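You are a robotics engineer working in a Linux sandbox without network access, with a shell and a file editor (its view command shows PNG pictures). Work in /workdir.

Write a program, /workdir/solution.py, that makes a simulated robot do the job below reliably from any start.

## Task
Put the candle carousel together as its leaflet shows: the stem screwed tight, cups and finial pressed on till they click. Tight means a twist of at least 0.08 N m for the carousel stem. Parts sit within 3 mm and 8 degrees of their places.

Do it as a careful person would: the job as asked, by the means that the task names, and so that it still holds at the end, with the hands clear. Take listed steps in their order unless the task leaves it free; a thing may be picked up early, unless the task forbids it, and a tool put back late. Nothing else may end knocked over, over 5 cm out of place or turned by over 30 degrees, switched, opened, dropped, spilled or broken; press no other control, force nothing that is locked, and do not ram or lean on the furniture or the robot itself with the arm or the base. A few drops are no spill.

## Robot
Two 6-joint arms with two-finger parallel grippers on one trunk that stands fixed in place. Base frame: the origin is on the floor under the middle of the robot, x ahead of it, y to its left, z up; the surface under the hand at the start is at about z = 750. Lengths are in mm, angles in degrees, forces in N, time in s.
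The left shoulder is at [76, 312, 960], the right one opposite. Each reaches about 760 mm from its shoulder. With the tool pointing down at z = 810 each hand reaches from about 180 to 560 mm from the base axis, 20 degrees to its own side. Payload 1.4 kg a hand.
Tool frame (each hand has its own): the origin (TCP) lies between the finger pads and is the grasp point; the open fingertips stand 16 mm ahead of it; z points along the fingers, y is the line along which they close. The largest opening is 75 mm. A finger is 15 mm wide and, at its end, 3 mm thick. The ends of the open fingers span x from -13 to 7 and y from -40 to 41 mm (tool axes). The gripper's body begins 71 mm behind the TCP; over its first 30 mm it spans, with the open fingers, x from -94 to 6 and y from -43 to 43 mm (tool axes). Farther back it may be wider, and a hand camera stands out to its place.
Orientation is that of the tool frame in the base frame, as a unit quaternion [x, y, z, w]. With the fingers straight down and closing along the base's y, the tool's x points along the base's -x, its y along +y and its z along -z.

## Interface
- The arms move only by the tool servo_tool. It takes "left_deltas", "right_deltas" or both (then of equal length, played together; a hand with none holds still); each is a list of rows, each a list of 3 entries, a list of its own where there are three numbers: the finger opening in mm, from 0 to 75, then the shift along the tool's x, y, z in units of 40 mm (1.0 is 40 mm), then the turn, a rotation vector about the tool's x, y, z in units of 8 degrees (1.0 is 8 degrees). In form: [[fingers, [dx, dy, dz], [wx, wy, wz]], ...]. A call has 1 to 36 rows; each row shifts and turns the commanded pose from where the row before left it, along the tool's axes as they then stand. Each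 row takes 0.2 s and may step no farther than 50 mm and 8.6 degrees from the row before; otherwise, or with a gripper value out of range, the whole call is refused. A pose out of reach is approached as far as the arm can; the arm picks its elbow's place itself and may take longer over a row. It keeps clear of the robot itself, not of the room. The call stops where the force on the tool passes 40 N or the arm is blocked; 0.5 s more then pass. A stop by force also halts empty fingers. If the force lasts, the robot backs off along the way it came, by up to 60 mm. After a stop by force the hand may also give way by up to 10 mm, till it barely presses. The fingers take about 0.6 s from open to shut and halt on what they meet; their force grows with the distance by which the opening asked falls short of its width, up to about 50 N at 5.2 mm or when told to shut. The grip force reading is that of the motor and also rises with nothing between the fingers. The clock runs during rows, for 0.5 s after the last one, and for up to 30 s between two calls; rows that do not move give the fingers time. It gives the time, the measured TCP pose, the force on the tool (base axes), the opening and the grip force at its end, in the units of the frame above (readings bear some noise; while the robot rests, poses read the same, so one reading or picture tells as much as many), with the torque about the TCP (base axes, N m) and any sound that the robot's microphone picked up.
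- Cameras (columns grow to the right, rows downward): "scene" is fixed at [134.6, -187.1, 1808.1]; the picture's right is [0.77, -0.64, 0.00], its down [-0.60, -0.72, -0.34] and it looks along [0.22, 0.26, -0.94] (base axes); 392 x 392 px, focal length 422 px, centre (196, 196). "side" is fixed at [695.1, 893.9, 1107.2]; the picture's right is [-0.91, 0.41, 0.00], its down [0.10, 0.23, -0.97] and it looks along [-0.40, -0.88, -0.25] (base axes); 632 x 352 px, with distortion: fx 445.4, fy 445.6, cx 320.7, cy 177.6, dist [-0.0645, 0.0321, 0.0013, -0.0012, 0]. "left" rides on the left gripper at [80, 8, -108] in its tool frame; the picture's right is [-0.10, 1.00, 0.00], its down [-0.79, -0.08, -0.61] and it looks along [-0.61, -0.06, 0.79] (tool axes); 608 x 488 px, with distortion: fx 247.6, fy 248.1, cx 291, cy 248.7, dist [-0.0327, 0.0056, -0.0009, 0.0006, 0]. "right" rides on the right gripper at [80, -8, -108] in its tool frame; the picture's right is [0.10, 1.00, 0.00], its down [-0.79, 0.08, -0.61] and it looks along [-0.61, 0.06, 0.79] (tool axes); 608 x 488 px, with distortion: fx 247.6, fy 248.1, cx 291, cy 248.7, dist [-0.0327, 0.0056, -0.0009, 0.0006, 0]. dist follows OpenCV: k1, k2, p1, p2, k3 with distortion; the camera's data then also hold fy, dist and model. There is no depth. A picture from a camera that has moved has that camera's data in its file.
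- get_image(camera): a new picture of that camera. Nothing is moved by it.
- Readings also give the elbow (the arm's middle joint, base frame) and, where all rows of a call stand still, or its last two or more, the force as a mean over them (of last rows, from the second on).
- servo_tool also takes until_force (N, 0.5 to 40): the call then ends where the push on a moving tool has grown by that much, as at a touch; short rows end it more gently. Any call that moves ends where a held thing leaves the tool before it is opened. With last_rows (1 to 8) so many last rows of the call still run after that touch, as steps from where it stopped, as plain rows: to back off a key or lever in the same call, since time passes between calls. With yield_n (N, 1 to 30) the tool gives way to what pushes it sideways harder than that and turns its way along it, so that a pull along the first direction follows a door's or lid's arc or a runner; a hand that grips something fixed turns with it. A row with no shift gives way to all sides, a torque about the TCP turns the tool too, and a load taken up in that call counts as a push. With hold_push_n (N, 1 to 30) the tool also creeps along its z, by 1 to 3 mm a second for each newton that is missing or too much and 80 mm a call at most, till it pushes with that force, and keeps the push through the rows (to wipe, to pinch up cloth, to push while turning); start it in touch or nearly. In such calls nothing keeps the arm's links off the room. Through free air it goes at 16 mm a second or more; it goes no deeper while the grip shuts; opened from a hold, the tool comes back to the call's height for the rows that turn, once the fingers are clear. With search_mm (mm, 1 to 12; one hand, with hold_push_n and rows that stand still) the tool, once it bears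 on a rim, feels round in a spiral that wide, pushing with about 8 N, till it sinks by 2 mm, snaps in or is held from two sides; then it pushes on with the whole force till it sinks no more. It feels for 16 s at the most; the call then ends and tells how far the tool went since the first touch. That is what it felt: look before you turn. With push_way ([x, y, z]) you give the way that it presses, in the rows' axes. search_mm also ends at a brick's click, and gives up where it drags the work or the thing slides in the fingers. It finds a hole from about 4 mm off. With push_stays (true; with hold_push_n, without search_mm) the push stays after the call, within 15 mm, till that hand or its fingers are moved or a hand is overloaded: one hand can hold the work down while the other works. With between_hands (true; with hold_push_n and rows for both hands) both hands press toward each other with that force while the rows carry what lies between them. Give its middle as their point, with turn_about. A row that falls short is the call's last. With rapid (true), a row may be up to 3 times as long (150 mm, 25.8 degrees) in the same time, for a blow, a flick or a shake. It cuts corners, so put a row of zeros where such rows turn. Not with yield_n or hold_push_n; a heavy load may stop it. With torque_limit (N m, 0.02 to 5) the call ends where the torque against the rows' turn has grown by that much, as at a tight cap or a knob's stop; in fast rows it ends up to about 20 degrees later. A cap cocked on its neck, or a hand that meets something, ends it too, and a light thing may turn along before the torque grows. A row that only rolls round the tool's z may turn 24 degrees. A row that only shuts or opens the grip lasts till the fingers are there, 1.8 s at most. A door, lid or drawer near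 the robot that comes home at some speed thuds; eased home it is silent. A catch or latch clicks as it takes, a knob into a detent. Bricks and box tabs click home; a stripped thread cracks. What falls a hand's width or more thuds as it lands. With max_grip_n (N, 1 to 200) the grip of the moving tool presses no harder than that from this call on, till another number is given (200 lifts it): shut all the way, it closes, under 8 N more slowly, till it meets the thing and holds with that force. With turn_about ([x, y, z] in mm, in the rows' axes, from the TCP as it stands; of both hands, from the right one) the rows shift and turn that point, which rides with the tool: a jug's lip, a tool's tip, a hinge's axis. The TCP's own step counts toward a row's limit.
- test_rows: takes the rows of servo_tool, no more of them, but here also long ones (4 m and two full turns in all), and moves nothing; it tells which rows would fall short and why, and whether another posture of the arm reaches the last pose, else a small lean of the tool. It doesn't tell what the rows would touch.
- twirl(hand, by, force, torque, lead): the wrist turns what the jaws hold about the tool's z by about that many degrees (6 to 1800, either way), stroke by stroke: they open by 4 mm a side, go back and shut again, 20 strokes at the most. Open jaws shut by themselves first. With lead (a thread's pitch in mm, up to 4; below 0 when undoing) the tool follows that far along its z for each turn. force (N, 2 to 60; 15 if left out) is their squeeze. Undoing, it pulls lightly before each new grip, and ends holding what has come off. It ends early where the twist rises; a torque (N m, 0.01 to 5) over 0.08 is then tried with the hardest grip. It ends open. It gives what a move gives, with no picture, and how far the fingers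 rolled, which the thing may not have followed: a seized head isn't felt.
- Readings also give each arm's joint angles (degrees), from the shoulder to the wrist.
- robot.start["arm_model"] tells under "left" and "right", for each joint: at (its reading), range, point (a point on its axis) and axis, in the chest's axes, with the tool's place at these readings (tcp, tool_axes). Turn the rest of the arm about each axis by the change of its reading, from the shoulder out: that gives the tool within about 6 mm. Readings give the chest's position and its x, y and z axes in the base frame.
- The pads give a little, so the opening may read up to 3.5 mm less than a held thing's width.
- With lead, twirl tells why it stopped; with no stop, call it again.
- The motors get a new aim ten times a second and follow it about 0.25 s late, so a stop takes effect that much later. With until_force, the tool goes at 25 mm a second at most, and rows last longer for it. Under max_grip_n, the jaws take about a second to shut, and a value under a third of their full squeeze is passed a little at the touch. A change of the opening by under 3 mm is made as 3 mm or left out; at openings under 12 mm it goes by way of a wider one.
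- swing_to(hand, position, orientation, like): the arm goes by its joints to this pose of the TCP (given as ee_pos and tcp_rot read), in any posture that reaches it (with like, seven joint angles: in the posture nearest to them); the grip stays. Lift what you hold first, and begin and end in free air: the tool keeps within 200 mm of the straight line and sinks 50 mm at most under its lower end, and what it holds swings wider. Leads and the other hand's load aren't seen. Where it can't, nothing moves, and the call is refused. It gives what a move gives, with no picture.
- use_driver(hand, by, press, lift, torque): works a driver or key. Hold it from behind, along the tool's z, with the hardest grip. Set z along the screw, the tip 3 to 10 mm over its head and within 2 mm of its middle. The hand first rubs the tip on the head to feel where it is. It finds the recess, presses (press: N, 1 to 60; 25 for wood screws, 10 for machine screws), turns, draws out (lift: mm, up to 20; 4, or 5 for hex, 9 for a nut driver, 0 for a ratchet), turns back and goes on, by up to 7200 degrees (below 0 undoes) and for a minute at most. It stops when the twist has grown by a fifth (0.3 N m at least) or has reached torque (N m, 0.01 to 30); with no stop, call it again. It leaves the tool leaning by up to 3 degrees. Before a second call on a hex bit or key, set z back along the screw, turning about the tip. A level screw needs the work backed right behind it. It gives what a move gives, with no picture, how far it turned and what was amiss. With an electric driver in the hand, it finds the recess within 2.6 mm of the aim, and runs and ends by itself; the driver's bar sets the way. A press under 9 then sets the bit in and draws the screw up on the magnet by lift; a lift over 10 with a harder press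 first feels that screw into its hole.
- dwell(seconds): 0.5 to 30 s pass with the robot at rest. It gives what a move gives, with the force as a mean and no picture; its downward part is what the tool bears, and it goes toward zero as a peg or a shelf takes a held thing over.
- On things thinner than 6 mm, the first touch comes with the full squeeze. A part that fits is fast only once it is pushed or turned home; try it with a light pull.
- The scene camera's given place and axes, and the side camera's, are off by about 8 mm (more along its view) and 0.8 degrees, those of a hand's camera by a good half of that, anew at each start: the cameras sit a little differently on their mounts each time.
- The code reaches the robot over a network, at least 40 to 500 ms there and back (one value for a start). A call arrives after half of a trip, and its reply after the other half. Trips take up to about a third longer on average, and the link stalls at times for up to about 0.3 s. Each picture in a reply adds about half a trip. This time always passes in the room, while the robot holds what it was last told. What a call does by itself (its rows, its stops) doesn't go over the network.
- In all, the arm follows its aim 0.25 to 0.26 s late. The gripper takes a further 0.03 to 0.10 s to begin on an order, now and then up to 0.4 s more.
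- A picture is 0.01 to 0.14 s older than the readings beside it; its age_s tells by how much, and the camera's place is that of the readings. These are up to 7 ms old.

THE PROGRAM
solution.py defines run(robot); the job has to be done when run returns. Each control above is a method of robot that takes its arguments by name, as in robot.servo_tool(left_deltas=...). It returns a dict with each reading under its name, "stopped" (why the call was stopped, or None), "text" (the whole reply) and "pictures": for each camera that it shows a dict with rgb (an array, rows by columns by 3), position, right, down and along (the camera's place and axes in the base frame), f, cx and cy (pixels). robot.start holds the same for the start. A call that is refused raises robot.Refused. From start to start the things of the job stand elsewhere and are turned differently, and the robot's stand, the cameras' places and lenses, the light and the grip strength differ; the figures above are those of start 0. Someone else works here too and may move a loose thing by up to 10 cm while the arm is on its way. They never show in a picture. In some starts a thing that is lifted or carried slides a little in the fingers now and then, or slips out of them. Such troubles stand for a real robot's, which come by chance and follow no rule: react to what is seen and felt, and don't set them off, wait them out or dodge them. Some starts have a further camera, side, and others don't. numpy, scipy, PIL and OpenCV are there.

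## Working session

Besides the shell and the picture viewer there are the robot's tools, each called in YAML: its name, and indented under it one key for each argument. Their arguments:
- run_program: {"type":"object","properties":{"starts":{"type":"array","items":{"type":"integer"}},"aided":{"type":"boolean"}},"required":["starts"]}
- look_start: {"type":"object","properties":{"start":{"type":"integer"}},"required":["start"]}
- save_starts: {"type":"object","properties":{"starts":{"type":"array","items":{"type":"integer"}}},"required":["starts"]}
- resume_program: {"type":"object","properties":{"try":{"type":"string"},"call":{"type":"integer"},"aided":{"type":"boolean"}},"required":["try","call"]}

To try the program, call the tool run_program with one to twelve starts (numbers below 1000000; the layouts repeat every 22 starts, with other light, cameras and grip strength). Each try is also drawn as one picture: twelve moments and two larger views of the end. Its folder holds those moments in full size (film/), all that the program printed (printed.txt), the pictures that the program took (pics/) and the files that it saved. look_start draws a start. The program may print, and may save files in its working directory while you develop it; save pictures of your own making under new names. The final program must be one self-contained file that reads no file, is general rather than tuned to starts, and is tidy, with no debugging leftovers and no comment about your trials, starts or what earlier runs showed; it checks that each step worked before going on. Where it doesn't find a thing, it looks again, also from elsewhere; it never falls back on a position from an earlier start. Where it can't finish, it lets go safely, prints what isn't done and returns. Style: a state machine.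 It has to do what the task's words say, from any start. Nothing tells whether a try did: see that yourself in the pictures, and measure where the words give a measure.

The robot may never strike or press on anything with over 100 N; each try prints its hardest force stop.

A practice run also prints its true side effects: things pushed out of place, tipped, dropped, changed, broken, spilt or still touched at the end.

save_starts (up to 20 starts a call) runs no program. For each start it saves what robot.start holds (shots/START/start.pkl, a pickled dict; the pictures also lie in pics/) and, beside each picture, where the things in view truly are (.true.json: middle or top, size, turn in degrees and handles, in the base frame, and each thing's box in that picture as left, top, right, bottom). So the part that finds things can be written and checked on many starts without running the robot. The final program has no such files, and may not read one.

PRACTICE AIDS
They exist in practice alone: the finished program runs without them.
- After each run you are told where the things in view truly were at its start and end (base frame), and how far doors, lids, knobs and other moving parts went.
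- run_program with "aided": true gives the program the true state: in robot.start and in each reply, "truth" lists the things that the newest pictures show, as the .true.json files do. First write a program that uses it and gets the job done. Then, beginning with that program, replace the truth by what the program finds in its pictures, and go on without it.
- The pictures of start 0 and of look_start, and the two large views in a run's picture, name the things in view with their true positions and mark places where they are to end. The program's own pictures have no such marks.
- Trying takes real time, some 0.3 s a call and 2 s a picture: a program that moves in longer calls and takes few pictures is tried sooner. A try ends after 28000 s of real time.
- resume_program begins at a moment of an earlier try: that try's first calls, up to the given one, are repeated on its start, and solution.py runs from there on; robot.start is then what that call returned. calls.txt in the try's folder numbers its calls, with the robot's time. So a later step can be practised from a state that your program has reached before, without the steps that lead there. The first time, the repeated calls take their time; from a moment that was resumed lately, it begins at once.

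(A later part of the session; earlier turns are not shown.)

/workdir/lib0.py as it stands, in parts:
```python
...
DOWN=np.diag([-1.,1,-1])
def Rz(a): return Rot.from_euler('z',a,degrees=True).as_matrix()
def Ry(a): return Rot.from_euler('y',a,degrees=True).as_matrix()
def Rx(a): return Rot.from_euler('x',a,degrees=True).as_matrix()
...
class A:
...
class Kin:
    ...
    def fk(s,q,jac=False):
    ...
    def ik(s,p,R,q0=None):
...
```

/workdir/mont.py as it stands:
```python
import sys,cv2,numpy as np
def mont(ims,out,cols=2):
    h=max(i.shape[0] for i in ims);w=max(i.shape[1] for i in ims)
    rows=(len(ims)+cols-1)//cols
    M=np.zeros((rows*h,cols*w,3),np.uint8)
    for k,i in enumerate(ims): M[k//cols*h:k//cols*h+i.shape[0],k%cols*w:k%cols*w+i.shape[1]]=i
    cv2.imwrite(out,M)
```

View /workdir/v1.png

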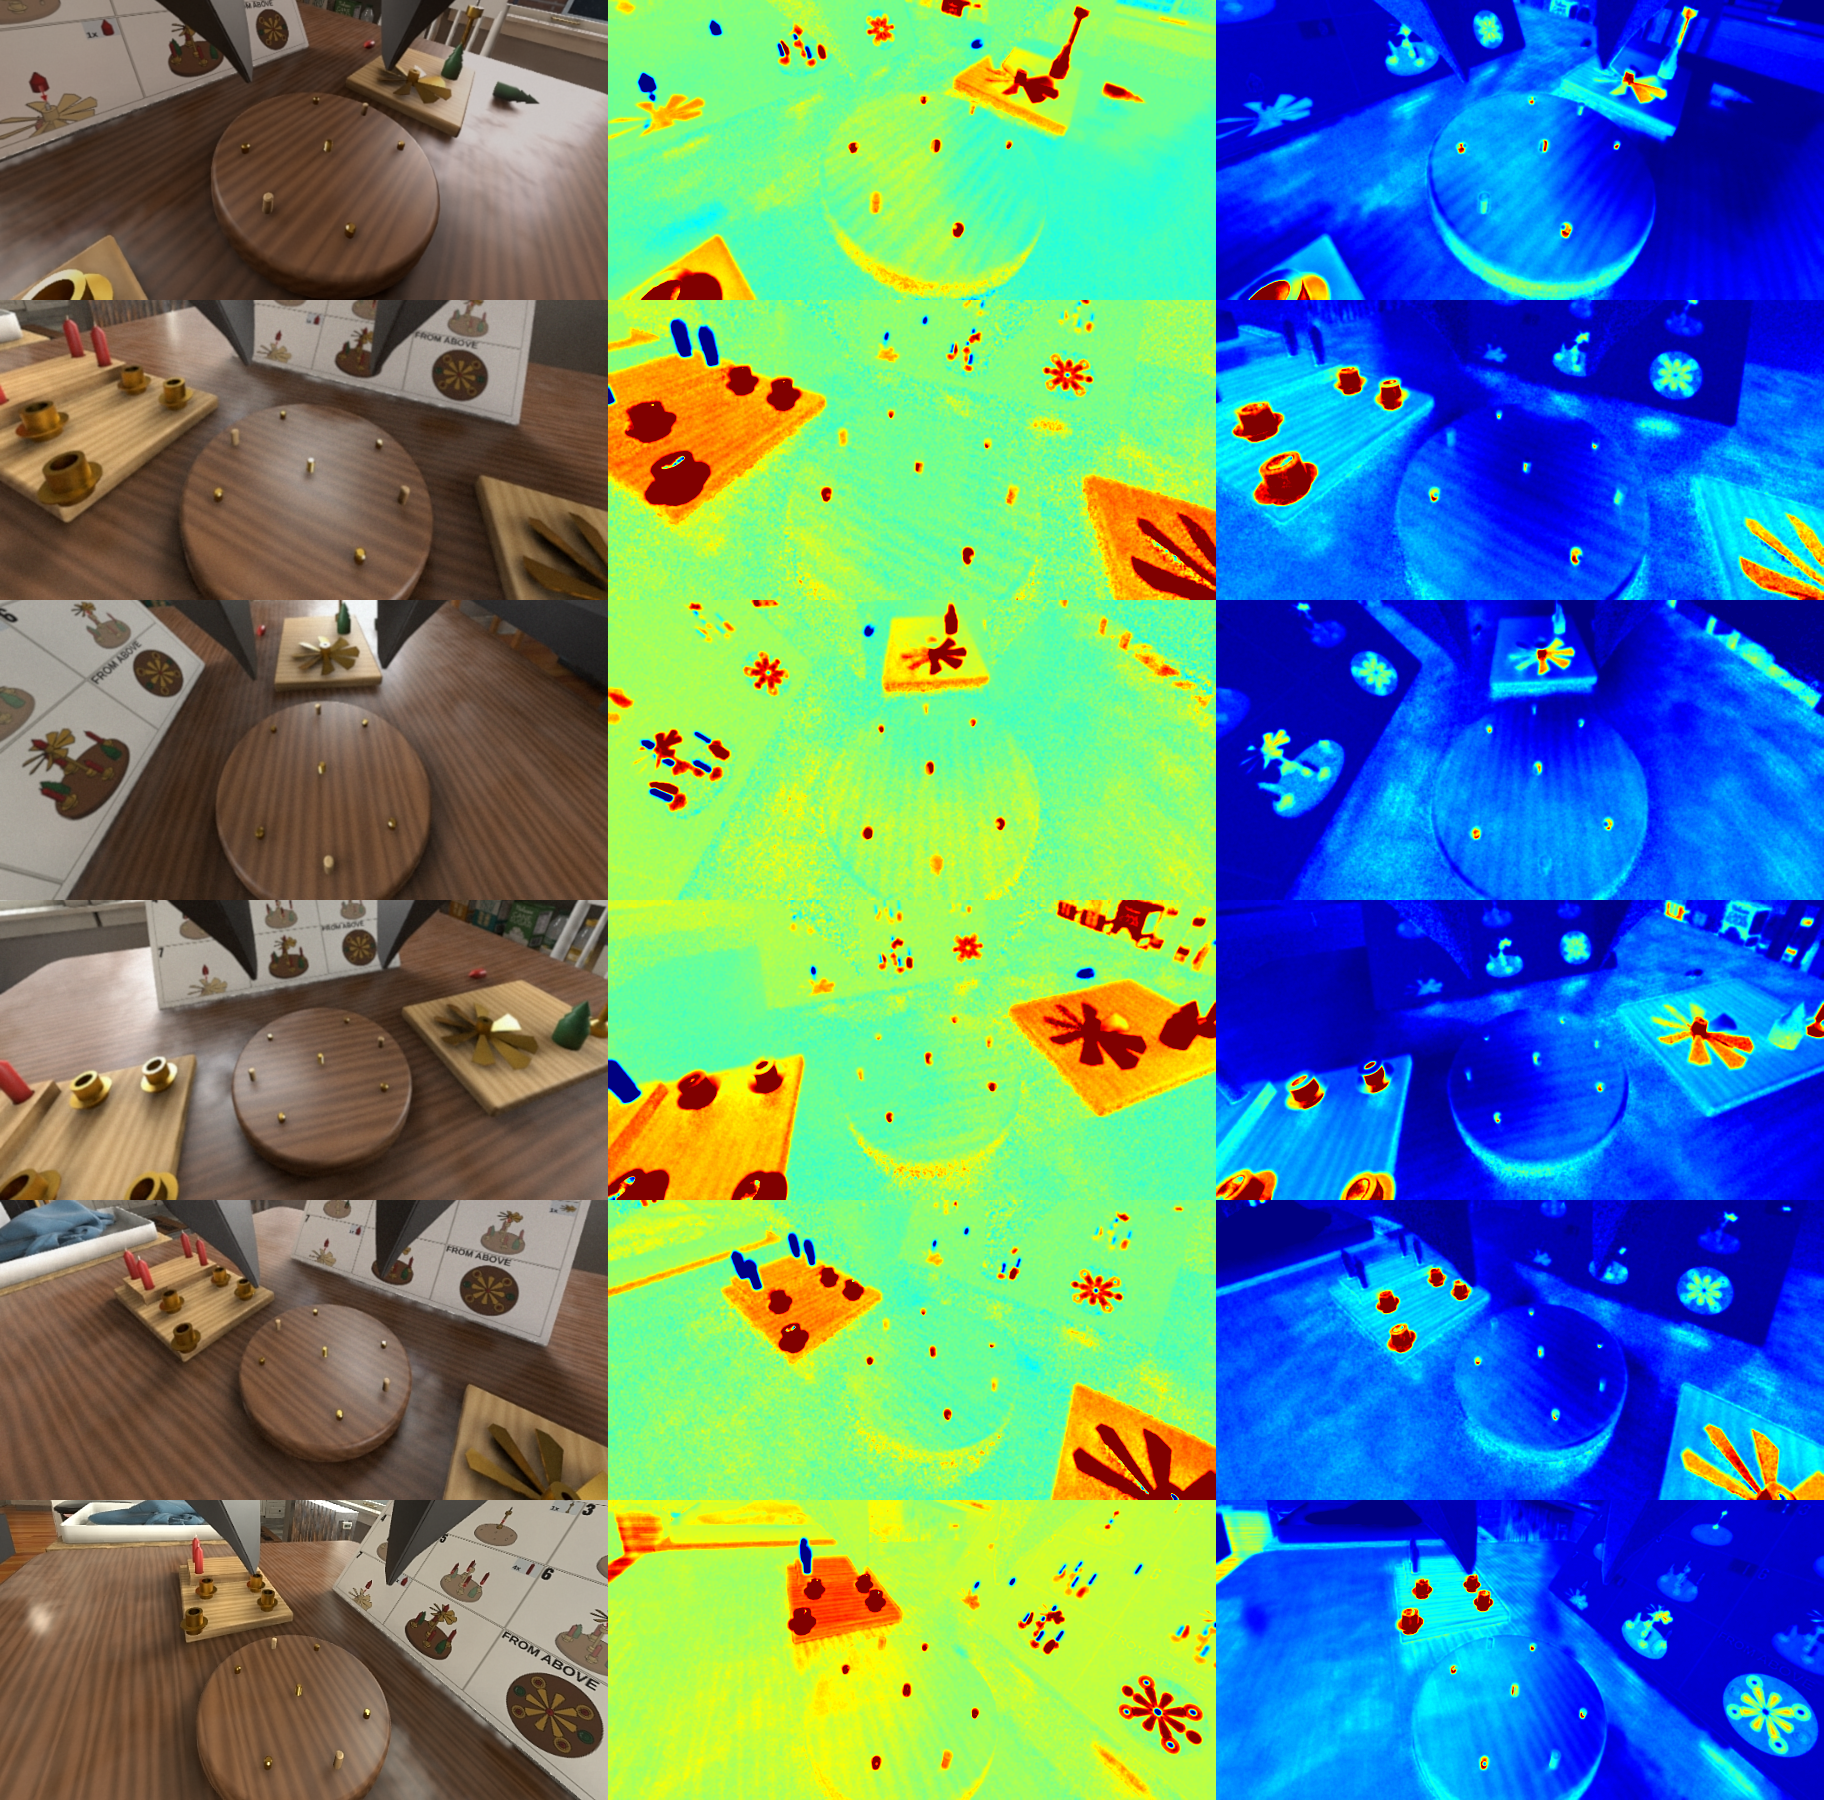

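```bash
cd /workdir; cat > vis0.py <<'E'
from lib0 import *
from scipy.optimize import least_squares
np.set_printoptions(precision=2,suppress=True,linewidth=200)
def campose(p):
    return np.array(p['position'],float),Rot.from_matrix(np.array([p['right'],p['down'],p['along']]).T).as_matrix()
def proj(p,c,R,P):
    X=(np.atleast_2d(P)-c)@R; x=X[:,0]/X[:,2]; y=X[:,1]/X[:,2]; k1,k2,p1,p2,k3=p.get('dist',np.zeros(5)); r2=x*x+y*y; s=1+k1*r2+k2*r2*r2
    return np.c_[p['f']*(x*s+2*p1*x*y+p2*(r2+2*x*x))+p['cx'],p.get('fy',p['f'])*(y*s+p1*(r2+2*y*y)+2*p2*x*y)+p['cy']]
def yel(im,s=0.7):
    L=np.log(cv2.GaussianBlur(im.astype(np.float32),(0,0),s)+10)
    return (L[...,1]-L[...,2])-0.85*(L[...,0]-L[...,1])
def pins(r1=72,r2=68,z=770,h=(6,3,6.5)):
    a=r1/2**.5
    return np.array([[0,0,h[0]],[a,a,h[1]],[-a,a,h[1]],[-a,-a,h[1]],[a,-a,h[1]],[0,r2,h[2]],[0,-r2,h[2]]])+[484,50,z]
E
cat > t2.py <<'E'
from vis0 import *
from mont import mont
out={};ims=[]
for n in (0,22,44):
    s,D=pickle.load(open(f'runs/007_start{n}/data.pkl','rb')); out[n]=[]
    for k,d in enumerate(D):
        p=d['pic'];c,R=campose(p); y=yel(p['rgb'])
        dog=cv2.GaussianBlur(y,(0,0),2)-cv2.GaussianBlur(y,(0,0),6)
        uv=proj(p,c,R,pins())
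        dd=cv2.dilate(np.clip(dog,0,.1),np.ones((7,7)))
        best=None
        for du in range(-30,31,2):
            for dv in range(-30,31,2):
                q=np.round(uv+[du,dv]).astype(int); ok=(q[:,0]>=0)&(q[:,0]<608)&(q[:,1]>=0)&(q[:,1]<488)
                sc=dd[q[ok,1],q[ok,0]].sum()
                if best is None or sc>best[0]: best=(sc,du,dv)
        obs=[]
        f=p['rgb'].astype(np.float32); bg=cv2.medianBlur(p['rgb'],25).astype(np.float32)
        for i,q in enumerate(uv+best[1:]):
            u,v=np.round(q).astype(int)
            if not(20<u<588 and 20<v<468): continue
            w=dog[v-9:v+10,u-9:u+10]; j=np.unravel_index(w.argmax(),w.shape)
            if w.max()<0.03: continue
            u+=j[1]-9;v+=j[0]-9
            if v<14: continue
            Y=y[v-14:v+15,u-14:u+15]; b=np.median(Y); 
            if np.percentile(Y,78)-b>0.06: continue
            dl=np.abs(np.log(f[v-14:v+15,u-14:u+15,1]+10)-np.log(bg[v-14:v+15,u-14:u+15,1]+10))
            m=((Y-b)>max(0.07,0.3*(Y-b).max()))|((dl>0.35)&(f[v-14:v+15,u-14:u+15,1]>bg[v-14:v+15,u-14:u+15,1]))
            nl,lab=cv2.connectedComponents(m.astype(np.uint8)); 
            if lab[14,14]==0: continue
            vv,uu=np.nonzero(lab==lab[14,14]); obs.append((i,u-14+uu.mean(),v-14+vv.mean()))
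        out[n].append(np.array(obs))
        print(n,k,best[1:],len(obs),end=' | ')
pickle.dump(out,open('obs.pkl','wb'))
E
python3 t2.py; cat > t3.py <<'E'
from vis0 import *
obs=pickle.load(open('obs.pkl','rb'))
DD={n:pickle.load(open(f'runs/007_start{n}/data.pkl','rb')) for n in obs}
def fit(p,o,P):
    c,R=campose(p)
    f=lambda x:(proj(p,c+x[:3],Rot.from_rotvec(x[3:],degrees=True).as_matrix()@R,P[o[:,0].astype(int)])-o[:,1:]).ravel()
    r=least_squares(f,np.zeros(6),loss='soft_l1',f_scale=0.7); return r.x,r.fun
def tot(g):
    P=pins(72,g[0],770,(g[1],3,g[2]))
    return np.concatenate([fit(d['pic'],o,P)[1] for d,o in zip(DD[0][1],obs[0]) if len(o)==7])
r=least_squares(tot,[68,6,6.5],loss='soft_l1',diff_step=1e-2); print(r.x,np.median(np.abs(r.fun)))
P=pins(72,r.x[0],770,(r.x[1],3,r.x[2]))
for k in range(40):
    for n in obs:
        d=DD[n][1][k];o=obs[n][k]
        if len(o)>=6:
            x,f=fit(d['pic'],o,P); print(np.round(x,1),'%.1f'%f.std(),end=' | ')
        else: print(' '*42,end=' | ')
    print()
E
python3 t3.py
```

```text
0 0 (-6, -4) 7 | 0 1 (-4, -4) 6 | 0 2 (-6, -6) 5 | 0 3 (0, -10) 5 | 0 4 (-2, -4) 5 | 0 5 (-2, -8) 4 | 0 6 (2, -10) 6 | 0 7 (4, -2) 5 | 0 8 (4, -8) 4 | 0 9 (0, -12) 4 | 0 10 (4, -10) 7 | 0 11 (4, -10) 7 | 0 12 (2, -8) 6 | 0 13 (6, -8) 7 | 0 14 (8, 2) 7 | 0 15 (8, 0) 7 | 0 16 (4, -2) 5 | 0 17 (8, -2) 7 | 0 18 (4, -6) 6 | 0 19 (4, -4) 7 | 0 20 (-12, 4) 5 | 0 21 (-8, 0) 6 | 0 22 (-10, -6) 5 | 0 23 (-12, -4) 5 | 0 24 (-8, -4) 4 | 0 25 (-8, 2) 4 | 0 26 (-4, -10) 5 | 0 27 (-6, -8) 4 | 0 28 (-4, -10) 5 | 0 29 (-6, -8) 6 | 0 30 (-4, -12) 5 | 0 31 (-6, -6) 3 | 0 32 (2, -10) 7 | 0 33 (4, -8) 7 | 0 34 (4, -4) 6 | 0 35 (4, -6) 7 | 0 36 (6, 0) 6 | 0 37 (8, -2) 6 | 0 38 (6, 4) 4 | 0 39 (8, -6) 6 | 22 0 (-4, 2) 7 | 22 1 (-4, 8) 6 | 22 2 (-2, 4)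 7 | 22 3 (-2, 0) 5 | 22 4 (-2, 0) 6 | 22 5 (-2, 0) 5 | 22 6 (0, 2) 6 | 22 7 (2, 6) 5 | 22 8 (0, -2) 4 | 22 9 (2, 2) 5 | 22 10 (2, 2) 7 | 22 11 (4, 0) 7 | 22 12 (2, 2) 7 | 22 13 (6, 4) 7 | 22 14 (2, 4) 6 | 22 15 (4, 2) 7 | 22 16 (6, 2) 7 | 22 17 (8, 6) 7 | 22 18 (6, 0) 6 | 22 19 (4, 4) 7 | 22 20 (-22, 0) 5 | 22 21 (-24, -2) 7 | 22 22 (-18, -8) 6 | 22 23 (-22, -2) 6 | 22 24 (-22, -8) 4 | 22 25 (-20, -2) 4 | 22 26 (-16, -14) 5 | 22 27 (-20, -10) 4 | 22 28 (-20, -2) 6 | 22 29 (-12, -14) 7 | 22 30 (-10, -14) 5 | 22 31 (-16, -12) 4 | 22 32 (-10, -12) 7 | 22 33 (-6, -10) 7 | 22 34 (-8, -8) 7 | 22 35 (-8, -12) 7 | 22 36 (-4, -8) 6 | 22 37 (-2, -10) 6 | 22 38 (-6, 0) 5 | 22 39 (-4, -14) 5 | 44 0 (-4, -2) 7 | 44 1 (-6, 2) 6 | 44 2 (-4, -2) 7 | 44 3 (-2, -4) 5 | 44 4 (2, -4) 6 | 44 5 (-2, -6) 6 | 44 6 (0, -4) 6 | 44 7 (2, -2) 5 | 44 8 (0, -4) 4 | 44 9 (2, -8) 4 | 44 10 (2, -8) 5 | 44 11 (2, -4) 7 | 44 12 (0, -6) 5 | 44 13 (4, -4) 5 | 44 14 (4, 0) 5 | 44 15 (4, -2) 5 | 44 16 (6, -2) 5 | 44 17 (6, 2) 7 | 44 18 (6, -2) 6 | 44 19 (4, 2) 7 | 44 20 (-20, -6) 4 | 44 21 (-20, -10) 7 | 44 22 (-18, -16) 7 | 44 23 (-22, -14) 6 | 44 24 (-22, -16) 5 | 44 25 (-22, -14) 5 | 44 26 (-16, -20) 7 | 44 27 (-20, -22) 5 | 44 28 (-16, -22) 5 | 44 29 (-12, -24) 7 | 44 30 (-8, -22) 5 | 44 31 (-12, -24) 4 | 44 32 (-8, -26) 7 | 44 33 (-4, -20) 7 | 44 34 (-6, -18) 7 | 44 35 (-6, -20) 7 | 44 36 (0, -16) 6 | 44 37 (2, -20) 6 | 44 38 (-2, -8) 5 | 44 39 (-4, -20) 4 | [74.29  3.6   5.98] 0.1420885882065619
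[-9.8  4.9  7.1 -0.8 -1.9  2.3] 0.2 | [-7.1 11.  16.   0.1 -2.   1.9] 0.4 | [-9.4 13.2 22.8 -0.6 -2.1  2.4] 0.3 | 
[-9.8  4.   6.1 -0.4 -2.   2.6] 0.2 | [-6.1 11.8 13.4  0.4 -1.6  1.9] 0.4 | [-10.   12.3  20.5   0.1  -2.    2.6] 0.8 | 
                                           | [-5.8 15.  14.   0.2 -1.   1.6] 1.8 | [-8.  17.4 19.9 -0.4 -0.7  2. ] 1.9 | 
                                           |                                            |                                            | 
                                           | [-13.2   9.   13.1  -0.4  -1.7   2. ] 0.3 | [-14.7  11.6  18.5  -1.4  -1.5   2.1] 0.3 | 
                                           |                                            | [-15.   15.2  15.   -0.8  -1.2   2.3] 0.2 | 
[-8.1  1.8  4.8 -0.6 -0.9  2. ] 0.2 | [-13.5  11.    9.8  -0.1  -1.    1.6] 0.2 | [-16.1  13.1  15.1  -0.7  -1.2   2.2] 0.2 | 
                                           |                                            |                                            | 
                                           |                                            |                                            | 
                                           |                                            |                                            | 
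[-8.4 -4.2  6.6 -1.9 -0.7  1.8] 0.5 | [-17.7   0.3  11.6  -1.4  -0.1   1.4] 0.4 |                                            | 
[-11.7  -4.6   5.7  -1.7  -1.9   2. ] 0.2 | [-21.2  -3.1  11.9  -1.1  -1.3   1.9] 0.1 | [-23.9  -0.5  17.6  -1.9  -1.6   2.2] 0.2 | 
[-7.  -0.7  2.7 -1.1 -1.6  2.3] 0.2 | [-15.4   1.3  10.4  -0.7  -1.1   2. ] 0.2 |                                            | 
[-6.1 -2.4  4.  -1.1 -1.6  2.1] 0.2 | [-13.8   1.   11.9  -1.3  -1.    1.7] 0.2 |                                            | 
[-6.4 -9.   3.5 -2.6 -1.4  2. ] 0.4 | [-18.5 -10.2   6.1  -2.6  -1.3   1.5] 0.4 |                                            | 
[-6.8 -8.5  1.6 -1.8 -2.3  2.1] 0.2 | [-15.9 -11.3   6.7  -1.8  -1.8   1.8] 0.3 |                                            | 
                                           | [-14.8 -10.6   6.7  -1.8  -2.1   2.1] 0.3 |                                            | 
[-7.6 -9.4  4.4 -1.8 -2.7  2.4] 0.3 | [-16.1 -15.   11.   -2.   -1.9   1.9] 0.3 | [-18.1 -17.4  17.2  -1.7  -2.2   2.4] 0.2 | 
[-6.1 -2.   4.5 -0.6 -2.7  2.6] 0.1 | [-8.5 -5.9 14.4 -0.8 -1.3  2.4] 0.2 | [-10.3  -8.   21.7  -0.2  -1.6   2.8] 0.2 | 
[-7.  -5.3  5.9 -0.3 -2.1  2.2] 0.2 | [-12.5 -10.2  14.9  -0.1  -1.7   1.9] 0.1 | [-13.  -10.3  21.8   0.3  -1.7   2.3] 0.2 | 
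                                           |                                            |                                            | 
[-31.1  -0.1   9.9   3.   -3.6  -1. ] 0.2 | [-26.   10.6   7.9   2.9  -3.5  -1. ] 0.3 | [-17.9  11.6   7.8   2.6  -4.   -1.6] 0.2 | 
                                           | [-28.   13.7   4.7   3.8  -3.1  -0.8] 0.2 | [-18.8  12.6   9.3   4.1  -3.3  -1. ] 0.4 | 
                                           | [-28.   14.5  11.9   3.3  -2.6  -0.9] 0.5 | [-21.4  13.4  12.7   3.5  -3.5  -1.1] 0.4 | 
                                           |                                            |                                            | 
                                           |                                            |                                            | 
                                           |                                            | [-18.3   8.4   5.7   3.   -3.6  -1.2] 0.3 | 
                                           |                                            |                                            | 
                                           | [-22.6   3.2   4.5   2.3  -2.8  -1. ] 0.4 |                                            | 
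[-26.4  -6.4  11.1   2.2  -2.1  -1.5] 0.4 | [-26.4   2.2   5.6   2.5  -2.3  -1. ] 0.5 | [-19.9   6.3   7.4   3.2  -2.7  -1.2] 0.5 | 
                                           |                                            |                                            | 
                                           |                                            |                                            | 
[-25.7 -11.7  12.    2.6  -3.2  -1.4] 0.3 | [-29.   -1.5   7.8   2.4  -2.8  -1.2] 0.3 | [-23.9   4.4   9.4   2.9  -3.1  -1.4] 0.2 | 
[-18.1 -15.5  13.2   1.8  -2.9  -1.7] 0.2 | [-23.1  -5.6   9.5   1.7  -3.   -1.4] 0.3 | [-17.1   0.7  12.5   2.1  -3.   -1.6] 0.2 | 
[-19.  -14.8  12.1   1.1  -3.7  -1.7] 0.3 | [-22.9  -6.   10.    1.   -3.3  -1.2] 0.2 | [-17.2  -0.1  10.5   1.6  -3.4  -1.5] 0.3 | 
[-17.3 -12.8  13.3   1.4  -3.3  -1.4] 0.4 | [-22.2  -6.4   9.9   1.5  -2.7  -1. ] 0.2 | [-18.8   1.9  10.9   1.7  -3.1  -1.4] 0.3 | 
[-11.5 -16.3  14.    0.4  -3.8  -1.7] 1.3 | [-15.  -10.9  12.    0.5  -3.   -1. ] 0.2 | [-12.4  -1.5  14.6   0.6  -2.9  -1.2] 0.3 | 
[-10.7 -14.4  16.6   0.9  -3.4  -1.5] 0.3 | [-17.8  -8.9  12.    1.1  -3.2  -1. ] 0.1 | [-14.9  -1.2  13.6   1.5  -3.   -1.3] 0.2 | 
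                                           |                                            |                                            | 
[-10.2 -11.9  14.8   1.   -3.4  -1.3] 1.0 |                                            |                                            | 
```

```bash
cd /workdir; cat > t4.py <<'E'
from vis0 import *
import sys
obs=pickle.load(open('obs.pkl','rb'))
DD={n:pickle.load(open(f'runs/007_start{n}/data.pkl','rb')) for n in obs}
S=[]
for n in obs:
    for h in('left','right'):
        K=Kin(DD[n][0],h); L=[]
        for d,o in zip(DD[n][1],obs[n]):
            if d['h']!=h: continue
            q=np.array(d['r'][h+'_joint angles'])[K.idx]; p,R,J,P=K.fk(q,True)
            qc=K.ik(*d['cmd'],q)[0]
            c,C=campose(d['pic'])
            # gravity torques with rough masses
            ms=[(1.0,(P[1]+P[2])/2,1),(1.0,(P[2]+P[3])/2,2),(0.4,P[3],2),(0.4,P[4],3),(0.9,p+R@[-40,0,-120],5)]
            tau=np.array([sum(np.cross((x-P[i])/1000,[0,0,-9.8*m])@J[3:,i] for m,x,l in ms if l>=i) for i in range(6)])
            Jc=J.copy(); Jc[:3]+=np.cross(J[3:].T,c-p).T
            L.append(dict(p=d['pic'],o=o,c=c,C=C,J=Jc,tau=tau,s=np.tanh((qc-q)/0.3),R=R,q=q))
        S.append((n,h,L))
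def res(x,L,P,detail=False):
    out=[]
    for l in L:
        dq=x[:6]+x[12:18]*l['tau']+x[18:24]*l['s']
        tw=l['J']@np.radians(dq)
        c=l['c']+tw[:3]+l['R']@x[6:9]+x[24:27]; C=Rot.from_rotvec(tw[3:]+l['R']@np.radians(x[9:12])).as_matrix()@l['C']
        out.append((proj(l['p'],c,C,P[l['o'][:,0].astype(int)])-l['o'][:,1:]).ravel())
    return out if detail else np.concatenate(out)
def run(sig,scale,z,verbose=True):
    P=pins(72*scale,74.3*scale,z,(4,3,6)); tot=0
    for n,h,L in S:
        r=least_squares(lambda x:np.r_[res(x*sig,L,P)/0.5,x],np.zeros(27),loss='soft_l1',f_scale=2); x=r.x*sig; tot+=r.cost
        if verbose: print(n,h,'med %.2f'%np.median(np.abs(res(x,L,P))),'dq',x[:6],'mount',x[6:12],'sag',x[12:18],'bl',x[18:24],x[24:])
    return tot
base=np.r_[[3]*6,[3]*3,[.4]*3,[1e-6]*15]
for sc in (0.93,0.96,1.0):
  for z in (768,770,774):
    s=base.copy(); s[12:24]=0.5
    print(sc,z,run(s,sc,z,False))
run(base,0.97,770)
s=base.copy(); s[12:24]=0.5
run(s,0.97,770)
E
python3 t4.py
```

```text
0.93 768 1713.5252010559007
0.93 770 1682.1143727255628
0.93 774 1634.9901546221633
0.96 768 1974.8157593480223
0.96 770 1948.4461646726209
0.96 774 1910.0709853989363
1.0 768 3070.73756065368
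1.0 770 3054.8370600041853
1.0 774 3034.9016553954557
0 left med 0.80 dq [ 0.38  0.75 -0.63 -0.56  0.18  2.48] mount [ 2.27  3.16 -3.5   0.27 -0.73 -0.22] sag [ 0.  0. -0. -0.  0.  0.] bl [-0. -0. -0.  0. -0. -0.] [0. 0. 0.]
0 right med 1.41 dq [ 1.62  0.4  -0.45 -1.45  1.56  2.29] mount [ 17.17  -6.38 -14.56  -0.21  -1.95   0.21] sag [-0.  0. -0. -0.  0.  0.] bl [-0.  0. -0. -0. -0.  0.] [ 0. -0.  0.]
22 left med 0.81 dq [ 0.35  0.8  -0.44 -0.77  0.17  1.94] mount [  7.38   4.17 -13.91   0.41  -0.1   -0.22] sag [-0.  0. -0. -0.  0.  0.] bl [-0. -0.  0. -0. -0. -0.] [0. 0. 0.]
22 right med 1.40 dq [ 1.68  0.37 -0.6  -1.35  1.63  2.29] mount [14.5  -0.1  -8.57 -0.88 -1.81  0.01] sag [-0.  0.  0. -0.  0. -0.] bl [-0.  0. -0. -0. -0.  0.] [ 0. -0.  0.]
44 left med 0.86 dq [ 0.42  0.74 -0.42 -0.67  0.09  2.53] mount [  6.36   3.59 -20.39   0.02  -0.44  -0.17] sag [ 0.  0. -0. -0.  0. -0.] bl [-0. -0. -0.  0. -0. -0.] [0. 0. 0.]
44 right med 1.32 dq [ 1.74  0.33 -0.83 -1.31  1.72  2.55] mount [ 9.06 -2.41 -4.77 -1.01 -2.37  0.22] sag [ 0.  0. -0. -0.  0.  0.] bl [-0.  0. -0. -0. -0. -0.] [ 0. -0.  0.]
0 left med 0.55 dq [ 0.12 -3.11  3.92 -2.11 -0.04  2.41] mount [ 0.33  1.27 -0.31 -0.05 -0.42 -0.15] sag [ 0.    0.18 -0.34  0.05  2.59  0.02] bl [-0.25 -0.02 -0.05 -0.03 -0.08 -0.1 ] [0. 0. 0.]
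0 right med 0.72 dq [ 1.14 -7.36  8.   -3.56  0.66  1.98] mount [ 10.96  -5.36 -10.58  -0.05   0.05   0.12] sag [-0.    0.39 -0.74 -0.01  2.87  0.03] bl [-0.23 -0.07 -0.04 -0.1  -0.27 -0.33] [ 0. -0.  0.]
22 left med 0.53 dq [ 0.13 -3.14  3.35 -2.   -0.01  1.97] mount [ 6.66  2.49 -8.36  0.13 -0.07 -0.15] sag [ 0.    0.18 -0.27  0.36  3.35  0.03] bl [-0.27 -0.01 -0.04 -0.05 -0.13 -0.19] [0. 0. 0.]
22 right med 0.86 dq [ 1.23 -5.69  5.95 -3.02  0.83  2.03] mount [10.22  2.36 -5.79 -0.43 -0.26 -0.01] sag [ 0.    0.29 -0.48 -0.81  2.22 -0.01] bl [-0.18 -0.04 -0.02 -0.07 -0.22 -0.05] [0. 0. 0.]
44 left med 0.46 dq [ 0.31 -3.05  3.64 -2.1  -0.07  2.53] mount [  5.34   3.12 -16.8   -0.    -0.33  -0.17] sag [-0.    0.18 -0.28  0.05  2.51 -0.01] bl [-0.25 -0.02 -0.05 -0.04 -0.19 -0.18] [ 0. -0.  0.]
44 right med 0.62 dq [ 1.34 -4.93  4.43 -2.95  1.    2.21] mount [ 5.13  0.17 -5.07 -0.49 -1.05  0.06] sag [-0.    0.28 -0.39 -0.44  1.02  0.05] bl [-0.29 -0.07 -0.03 -0.07 -0.26 -0.37] [ 0. -0.  0.]
```

```bash
cd /workdir; sed -i '/^for sc in/,$d' t4.py; cat >> t4.py <<'E'
if __name__=='__main__':
  s=base.copy(); s[12:24]=0.5
  for sc,z in ((0.87,772),(0.9,772),(0.917,772),(0.93,772),(0.917,768),(0.917,776),(0.917,780)):
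    print(sc,z,run(s,sc,z,False))
  run(base,0.917,772)
  run(s,0.917,772)
E
python3 t4.py
cat > t5.py <<'E'
from t4 import *
from mont import mont
ims=[]
for si,k in ((0,0),(0,11),(1,12),(4,17)):
    l=S[si][2][k]; P=pins(66,68.1,772,(4,3,6)); o=l['o']; p=l['p']
    f=lambda x:(proj(p,l['c']+x[:3],Rot.from_rotvec(x[3:],degrees=True).as_matrix()@l['C'],P[o[:,0].astype(int)])-o[:,1:]).ravel()
    x=least_squares(f,np.zeros(6)).x; c=l['c']+x[:3]; C=Rot.from_rotvec(x[3:],degrees=True).as_matrix()@l['C']
    u0,v0=(proj(p,c,C,P[0])[0]-[150,130]).astype(int); v0=max(v0,0)
    im=cv2.resize(np.clip(p['rgb'][v0:v0+230,u0:u0+300,::-1]*1.5,0,255).astype(np.uint8),None,fx=3,fy=3,interpolation=cv2.INTER_CUBIC)
    a=np.radians(np.arange(0,360,6))
    for z,col in ((772,(0,255,0)),(750,(255,255,0))):
        for u in proj(p,c,C,np.c_[484+92*np.cos(a),50+92*np.sin(a),z+0*a]): cv2.circle(im,tuple(((u-[u0,v0]+.5)*3-.5).round().astype(int).tolist()),1,col,-1)
    ims.append(im[::-1,::-1])
mont(ims,'v1.png')
E
python3 t5.py
```

```text
0.87 772 3317.026051674181
0.9 772 2148.8992411291915
0.917 772 1772.1977943038614
0.93 772 1655.8674240735604
0.917 768 1832.1982380732243
0.917 776 1733.524892362347
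0.917 780 1717.807761609516
0 left med 1.03 dq [ 0.38  0.01 -0.06 -0.72  0.2   2.55] mount [-1.71  3.71  8.53  0.52 -0.48 -0.23] sag [-0.  0. -0. -0. -0. -0.] bl [-0.  0. -0.  0. -0. -0.] [ 0. -0.  0.]
0 right med 1.06 dq [ 1.69  0.76 -1.63 -0.44  1.66  2.38] mount [11.2  -6.21 -5.05 -0.15 -1.26  0.24] sag [ 0.  0. -0. -0.  0. -0.] bl [-0.  0. -0. -0. -0. -0.] [ 0. -0.  0.]
22 left med 1.00 dq [ 0.22  0.16 -0.07 -0.75  0.02  1.92] mount [ 3.63  3.35 -1.38  0.43  0.05 -0.18] sag [ 0.  0.  0. -0. -0. -0.] bl [-0.  0. -0. -0. -0. -0.] [ 0. -0.  0.]
22 right med 1.10 dq [ 1.73  0.78 -1.6  -0.56  1.72  2.46] mount [ 8.31 -0.04 -0.64 -0.76 -1.1   0.  ] sag [-0.  0.  0. -0.  0. -0.] bl [-0.  0. -0.  0. -0.  0.] [ 0. -0.  0.]
44 left med 1.00 dq [ 0.31  0.18 -0.07 -0.67 -0.02  2.5 ] mount [ 2.55  2.11 -7.61 -0.11 -0.33 -0.15] sag [ 0.  0.  0. -0.  0.  0.] bl [-0.  0. -0.  0. -0.  0.] [0. 0. 0.]
44 right med 1.02 dq [ 1.78  0.68 -1.68 -0.62  1.8   2.65] mount [ 3.11 -2.11  3.11 -0.87 -1.75  0.17] sag [-0.  0.  0.  0. -0. -0.] bl [-0.  0. -0. -0. -0.  0.] [ 0. -0.  0.]
0 left med 0.45 dq [ 0.16 -3.34  1.81 -2.02  0.    2.43] mount [-3.57  1.84  8.95  0.15 -0.08 -0.14] sag [-0.    0.2  -0.01  0.06  0.51 -0.05] bl [-0.2   0.    0.01 -0.   -0.11 -0.08] [0. 0. 0.]
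0 right med 0.64 dq [ 1.3  -5.72  4.25 -2.36  0.94  2.23] mount [ 6.98 -4.88  0.38  0.07  0.    0.17] sag [ 0.    0.31 -0.39  0.32  3.77  0.02] bl [-0.17  0.01 -0.02 -0.08 -0.14 -0.11] [ 0. -0.  0.]
22 left med 0.47 dq [ 0.08 -3.24  1.24 -1.77 -0.09  1.95] mount [ 2.38  1.96  1.12  0.11  0.29 -0.1 ] sag [-0.    0.2   0.03  0.42  1.29 -0.06] bl [-0.21  0.    0.   -0.02 -0.13 -0.12] [ 0. -0.  0.]
22 right med 0.70 dq [ 1.32 -4.71  2.51 -2.21  1.01  2.19] mount [ 5.38  2.46  4.08 -0.36 -0.11 -0.01] sag [ 0.    0.25 -0.13 -0.23  2.93 -0.03] bl [-0.12  0.03 -0.   -0.06 -0.11 -0.  ] [0. 0. 0.]
44 left med 0.47 dq [ 0.28 -3.81  1.81 -2.01 -0.07  2.46] mount [ 1.22  2.68 -4.36  0.02 -0.03 -0.1 ] sag [-0.    0.22  0.02  0.38  1.91 -0.06] bl [-0.17  0.01  0.02  0.01 -0.15 -0.07] [0. 0. 0.]
44 right med 0.53 dq [ 1.4  -3.84  1.15 -2.27  1.14  2.24] mount [ 0.17  0.46  4.61 -0.39 -0.85  0.06] sag [ 0.    0.23 -0.03 -0.    1.56 -0.01] bl [-0.19  0.01 -0.   -0.03 -0.13 -0.38] [ 0. -0.  0.]
```

View /workdir/v1.png

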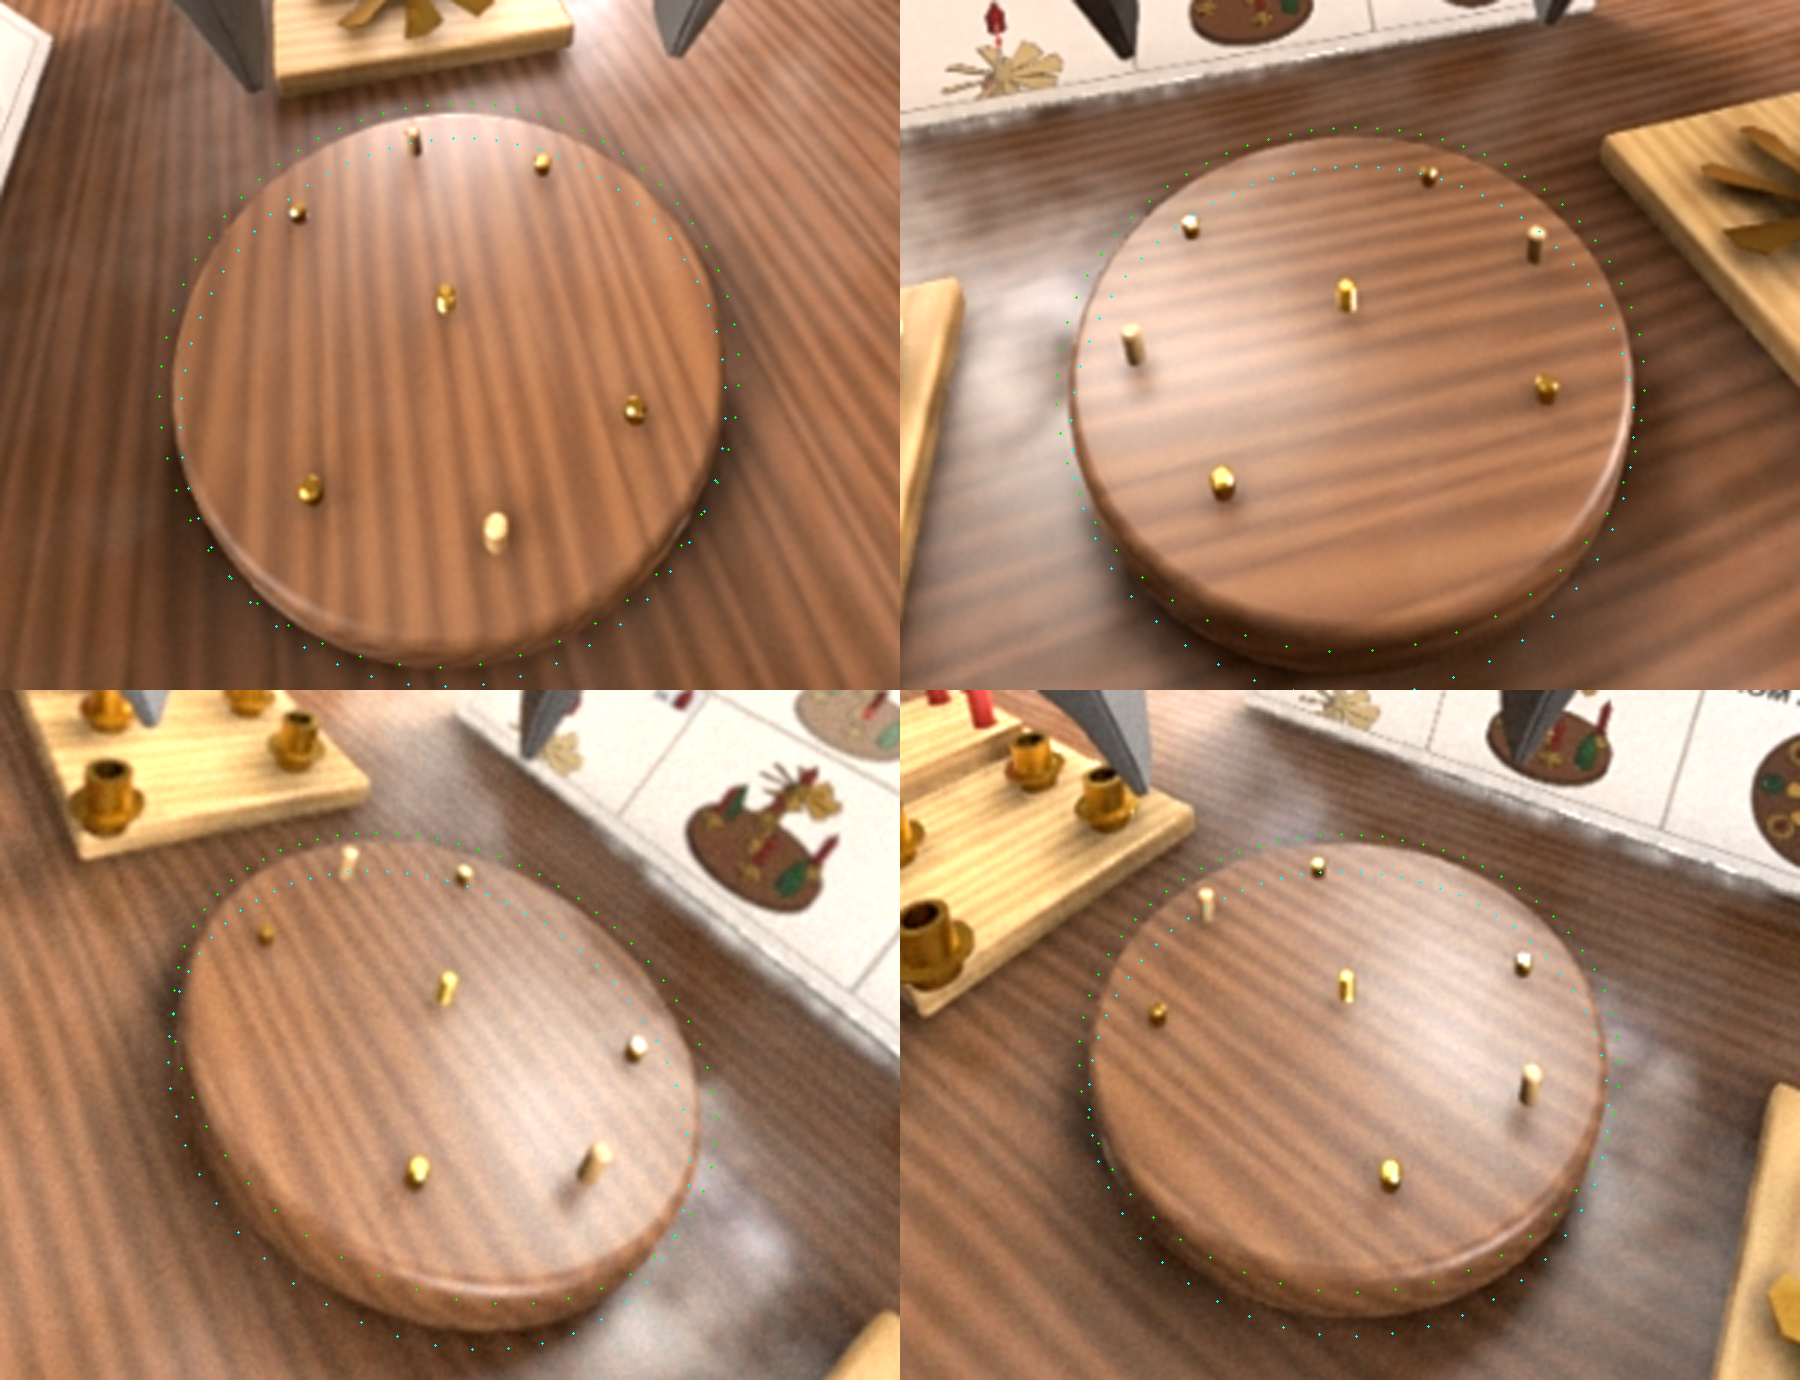

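```bash
cd /workdir; cat >> lib0.py <<'E'
def look(target,yaw,tilt,pt=(35,0,90),roll=0):
    R=Rz(yaw)@Rx(roll)@Ry(-tilt)@DOWN
    return np.array(target,float)-R@np.array(pt,float),R
E
cat lib0.py > solution.py; cat >> solution.py <<'E'
def run(robot):
    a=A(robot); data=[]
    KK={h:Kin(robot.start,h) for h in('left','right')}
    def go(h,p,R,w=None):
        q,e,m=KK[h].ik(np.array(p,float),R)
        if e>0.5 or m<2: print('unreachable',h,p,q,e,m); return False
        a.go(h,p,R,w); a.r=robot.dwell(seconds=0.5); return True
    def pic(h,tag):
        im=robot.get_image(camera=h); data.append(dict(h=h,r=a.r,pic=im['pictures'][h],cmd=a.cmd[h],truth=im['truth'],tag=tag))
    for h,sg in (('left',1),('right',-1)):
        go(h,[300,sg*250,980],DOWN)
    for h,sg in (('left',1),('right',-1)):
        go(h,[280,sg*150,860],DOWN)
        for w in (75,50,30,15,0):
            go(h,[280,sg*150,860],DOWN,w); pic(h,'fing%d'%w)
        go(h,[300,sg*250,980],DOWN,75)
    go('left',[330,130,960],DOWN)
    go('right',*look([360,130,1030],60,55,(20,0,170)))
    for yaw in (-30,15,60,-75,-120):
        if go('left',[330,130,960],Rz(yaw)@DOWN,75 if yaw!=15 else 20): pic('right','grip%d'%yaw)
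    go('left',[330,130,960],Rz(-30)@DOWN)
    go('right',[300,-250,980],Ry(-20)@DOWN)
    # parts, close and low
    go('left',[300,250,900],Ry(-20)@DOWN)
    for tg,yaw,tilt,pt in (([403,188,780],-15,45,(15,0,20)),([403,188,780],-25,30,(20,0,30)),([403,188,780],-25,0,(15,0,40)),([422,350,810],0,45,(10,0,45)),([422,325,800],10,30,(20,0,55))):
        if go('left',*look(tg,yaw,tilt,pt)): pic('left','part')
    go('left',[300,350,980],Ry(-20)@DOWN)
    for tg,yaw,tilt,pt in (([427,-275,836],0,50,(20,0,95)),([427,-275,890],0,60,(15,0,35)),([427,-275,890],0,30,(15,0,40)),([331,-255,763],30,0,(25,0,110)),([331,-255,763],70,-10,(25,0,30)),([331,-255,763],70,-10,(25,0,130)),([467,-145,776],25,35,(30,0,45)),([467,-145,776],25,10,(30,0,45)),([467,-145,776],25,35,(30,0,200)),([586,-259,758],20,35,(30,0,190))):
        if go('right',*look(tg,yaw,tilt,pt)): pic('right','part')
    pickle.dump((robot.start,data),open('data.pkl','wb'))
E
```

```text
(no output)
```

run_program:
  starts: [0]
  aided: true

```text
start 0: the program ran to its end; ended at 142 s after 114 calls; force stops 0; side effects: none; picture: runs/008_start0/film.png
truly, at the start (base frame, mm): carousel plinth middle [484.0, 50.0, 766.0], turned -90.0 degrees; carousel candle middle [422.0, 325.0, 798.0], turned 90.0 degrees; carousel candle middle [512.0, 325.0, 798.0], turned 90.0 degrees; carousel candle middle [422.0, 375.0, 798.0], turned 90.0 degrees; carousel candle middle [512.0, 375.0, 798.0], turned 90.0 degrees; wooden fir tree middle [331.0, -255.0, 763.0], turned -90.0 degrees; wooden fir tree middle [427.0, -225.0, 795.0], turned -90.0 degrees; vane wheel middle [467.0, -145.0, 776.0], turned -90.0 degrees; candle cup middle [403.0, 188.0, 780.0], turned 44.0 degrees; candle cup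 middle [507.0, 210.0, 780.0], turned 90.0 degrees; candle cup middle [427.0, 270.0, 780.0], turned 90.0 degrees; candle cup middle [507.0, 270.0, 780.0], turned 90.0 degrees; carousel stem middle [427.0, -275.0, 836.0], turned -90.0 degrees; finial middle [586.0, -259.0, 758.0], turned 179.0 degrees; blue gym shorts middle [370.0, 748.0, 785.0], its own corners (two of the hem, then the upper outer ends) [[401.0, 791.0, 755.0], [303.0, 771.0, 755.0], [304.0, 809.0, 774.0], [380.0, 858.0, 756.0]], the middle of its top edge [284.0, 746.0, 807.0], 21% lying open; candle board middle [467.0, 295.0, 767.0], turned 0.0 degrees
truly, at the end (base frame, mm): carousel plinth middle [484.0, 50.0, 766.0], turned -90.0 degrees; carousel candle middle [422.0, 325.0, 798.0], turned 90.0 degrees; carousel candle middle [512.0, 325.0, 798.0], turned 90.0 degrees; carousel candle middle [422.0, 375.0, 798.0], turned 90.0 degrees; carousel candle middle [512.0, 375.0, 798.0], turned 90.0 degrees; wooden fir tree middle [331.0, -255.0, 763.0], turned -90.0 degrees; wooden fir tree middle [427.0, -225.0, 795.0], turned -90.0 degrees; vane wheel middle [467.0, -145.0, 776.0], turned -90.0 degrees; candle cup middle [403.0, 188.0, 780.0], turned 44.0 degrees; candle cup middle [507.0, 210.0, 780.0], turned 90.0 degrees; candle cup middle [427.0, 270.0, 780.0], turned 90.0 degrees; candle cup middle [507.0, 270.0, 780.0], turned 90.0 degrees; carousel stem middle [427.0, -275.0, 836.0], turned -90.0 degrees; finial middle [586.0, -259.0, 758.0], turned 179.0 degrees; trimmings board middle [467.0, -195.0, 762.0], turned -180.0 degrees; candle board middle [467.0, 295.0, 767.0], turned 0.0 degrees
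```

```bash
cd /workdir; cat runs/008_start0/printed.txt; python3 - <<'E'
from mont import *
import pickle
s,D=pickle.load(open(f'runs/008_start0/data.pkl','rb'))
print([(i,d['tag'],d['r'][d['h']+'_width']) for i,d in enumerate(D)])
g=lambda d:(255*(d['pic']['rgb'][::-1,::-1,::-1]/255.)**0.7).astype(np.uint8)
mont([g(d) for d in D if d['tag'][:4]=='grip']+[g(D[0])],'v1.png',3)
mont([cv2.resize(g(d)[150:290,220:420],None,fx=3,fy=3,interpolation=cv2.INTER_CUBIC) for d in [D[i] for i in (0,2,4,5,7,9)]],'v2.png',3)
E
```

```text
[(0, 'fing75', 74.9), (1, 'fing50', 49.9), (2, 'fing30', 30.1), (3, 'fing15', 15.0), (4, 'fing0', 0.0), (5, 'fing75', 74.9), (6, 'fing50', 49.9), (7, 'fing30', 30.1), (8, 'fing15', 15.0), (9, 'fing0', 0.0), (10, 'grip-30', 74.9), (11, 'grip15', 74.9), (12, 'grip60', 74.9), (13, 'grip-75', 74.9), (14, 'grip-120', 74.9), (15, 'part', 74.9), (16, 'part', 74.9), (17, 'part', 74.9), (18, 'part', 74.9), (19, 'part', 74.9), (20, 'part', 74.9), (21, 'part', 74.9), (22, 'part', 74.9), (23, 'part', 74.9), (24, 'part', 74.9), (25, 'part', 74.9), (26, 'part', 74.9), (27, 'part', 74.9), (28, 'part', 74.9), (29, 'part', 74.9)]
```

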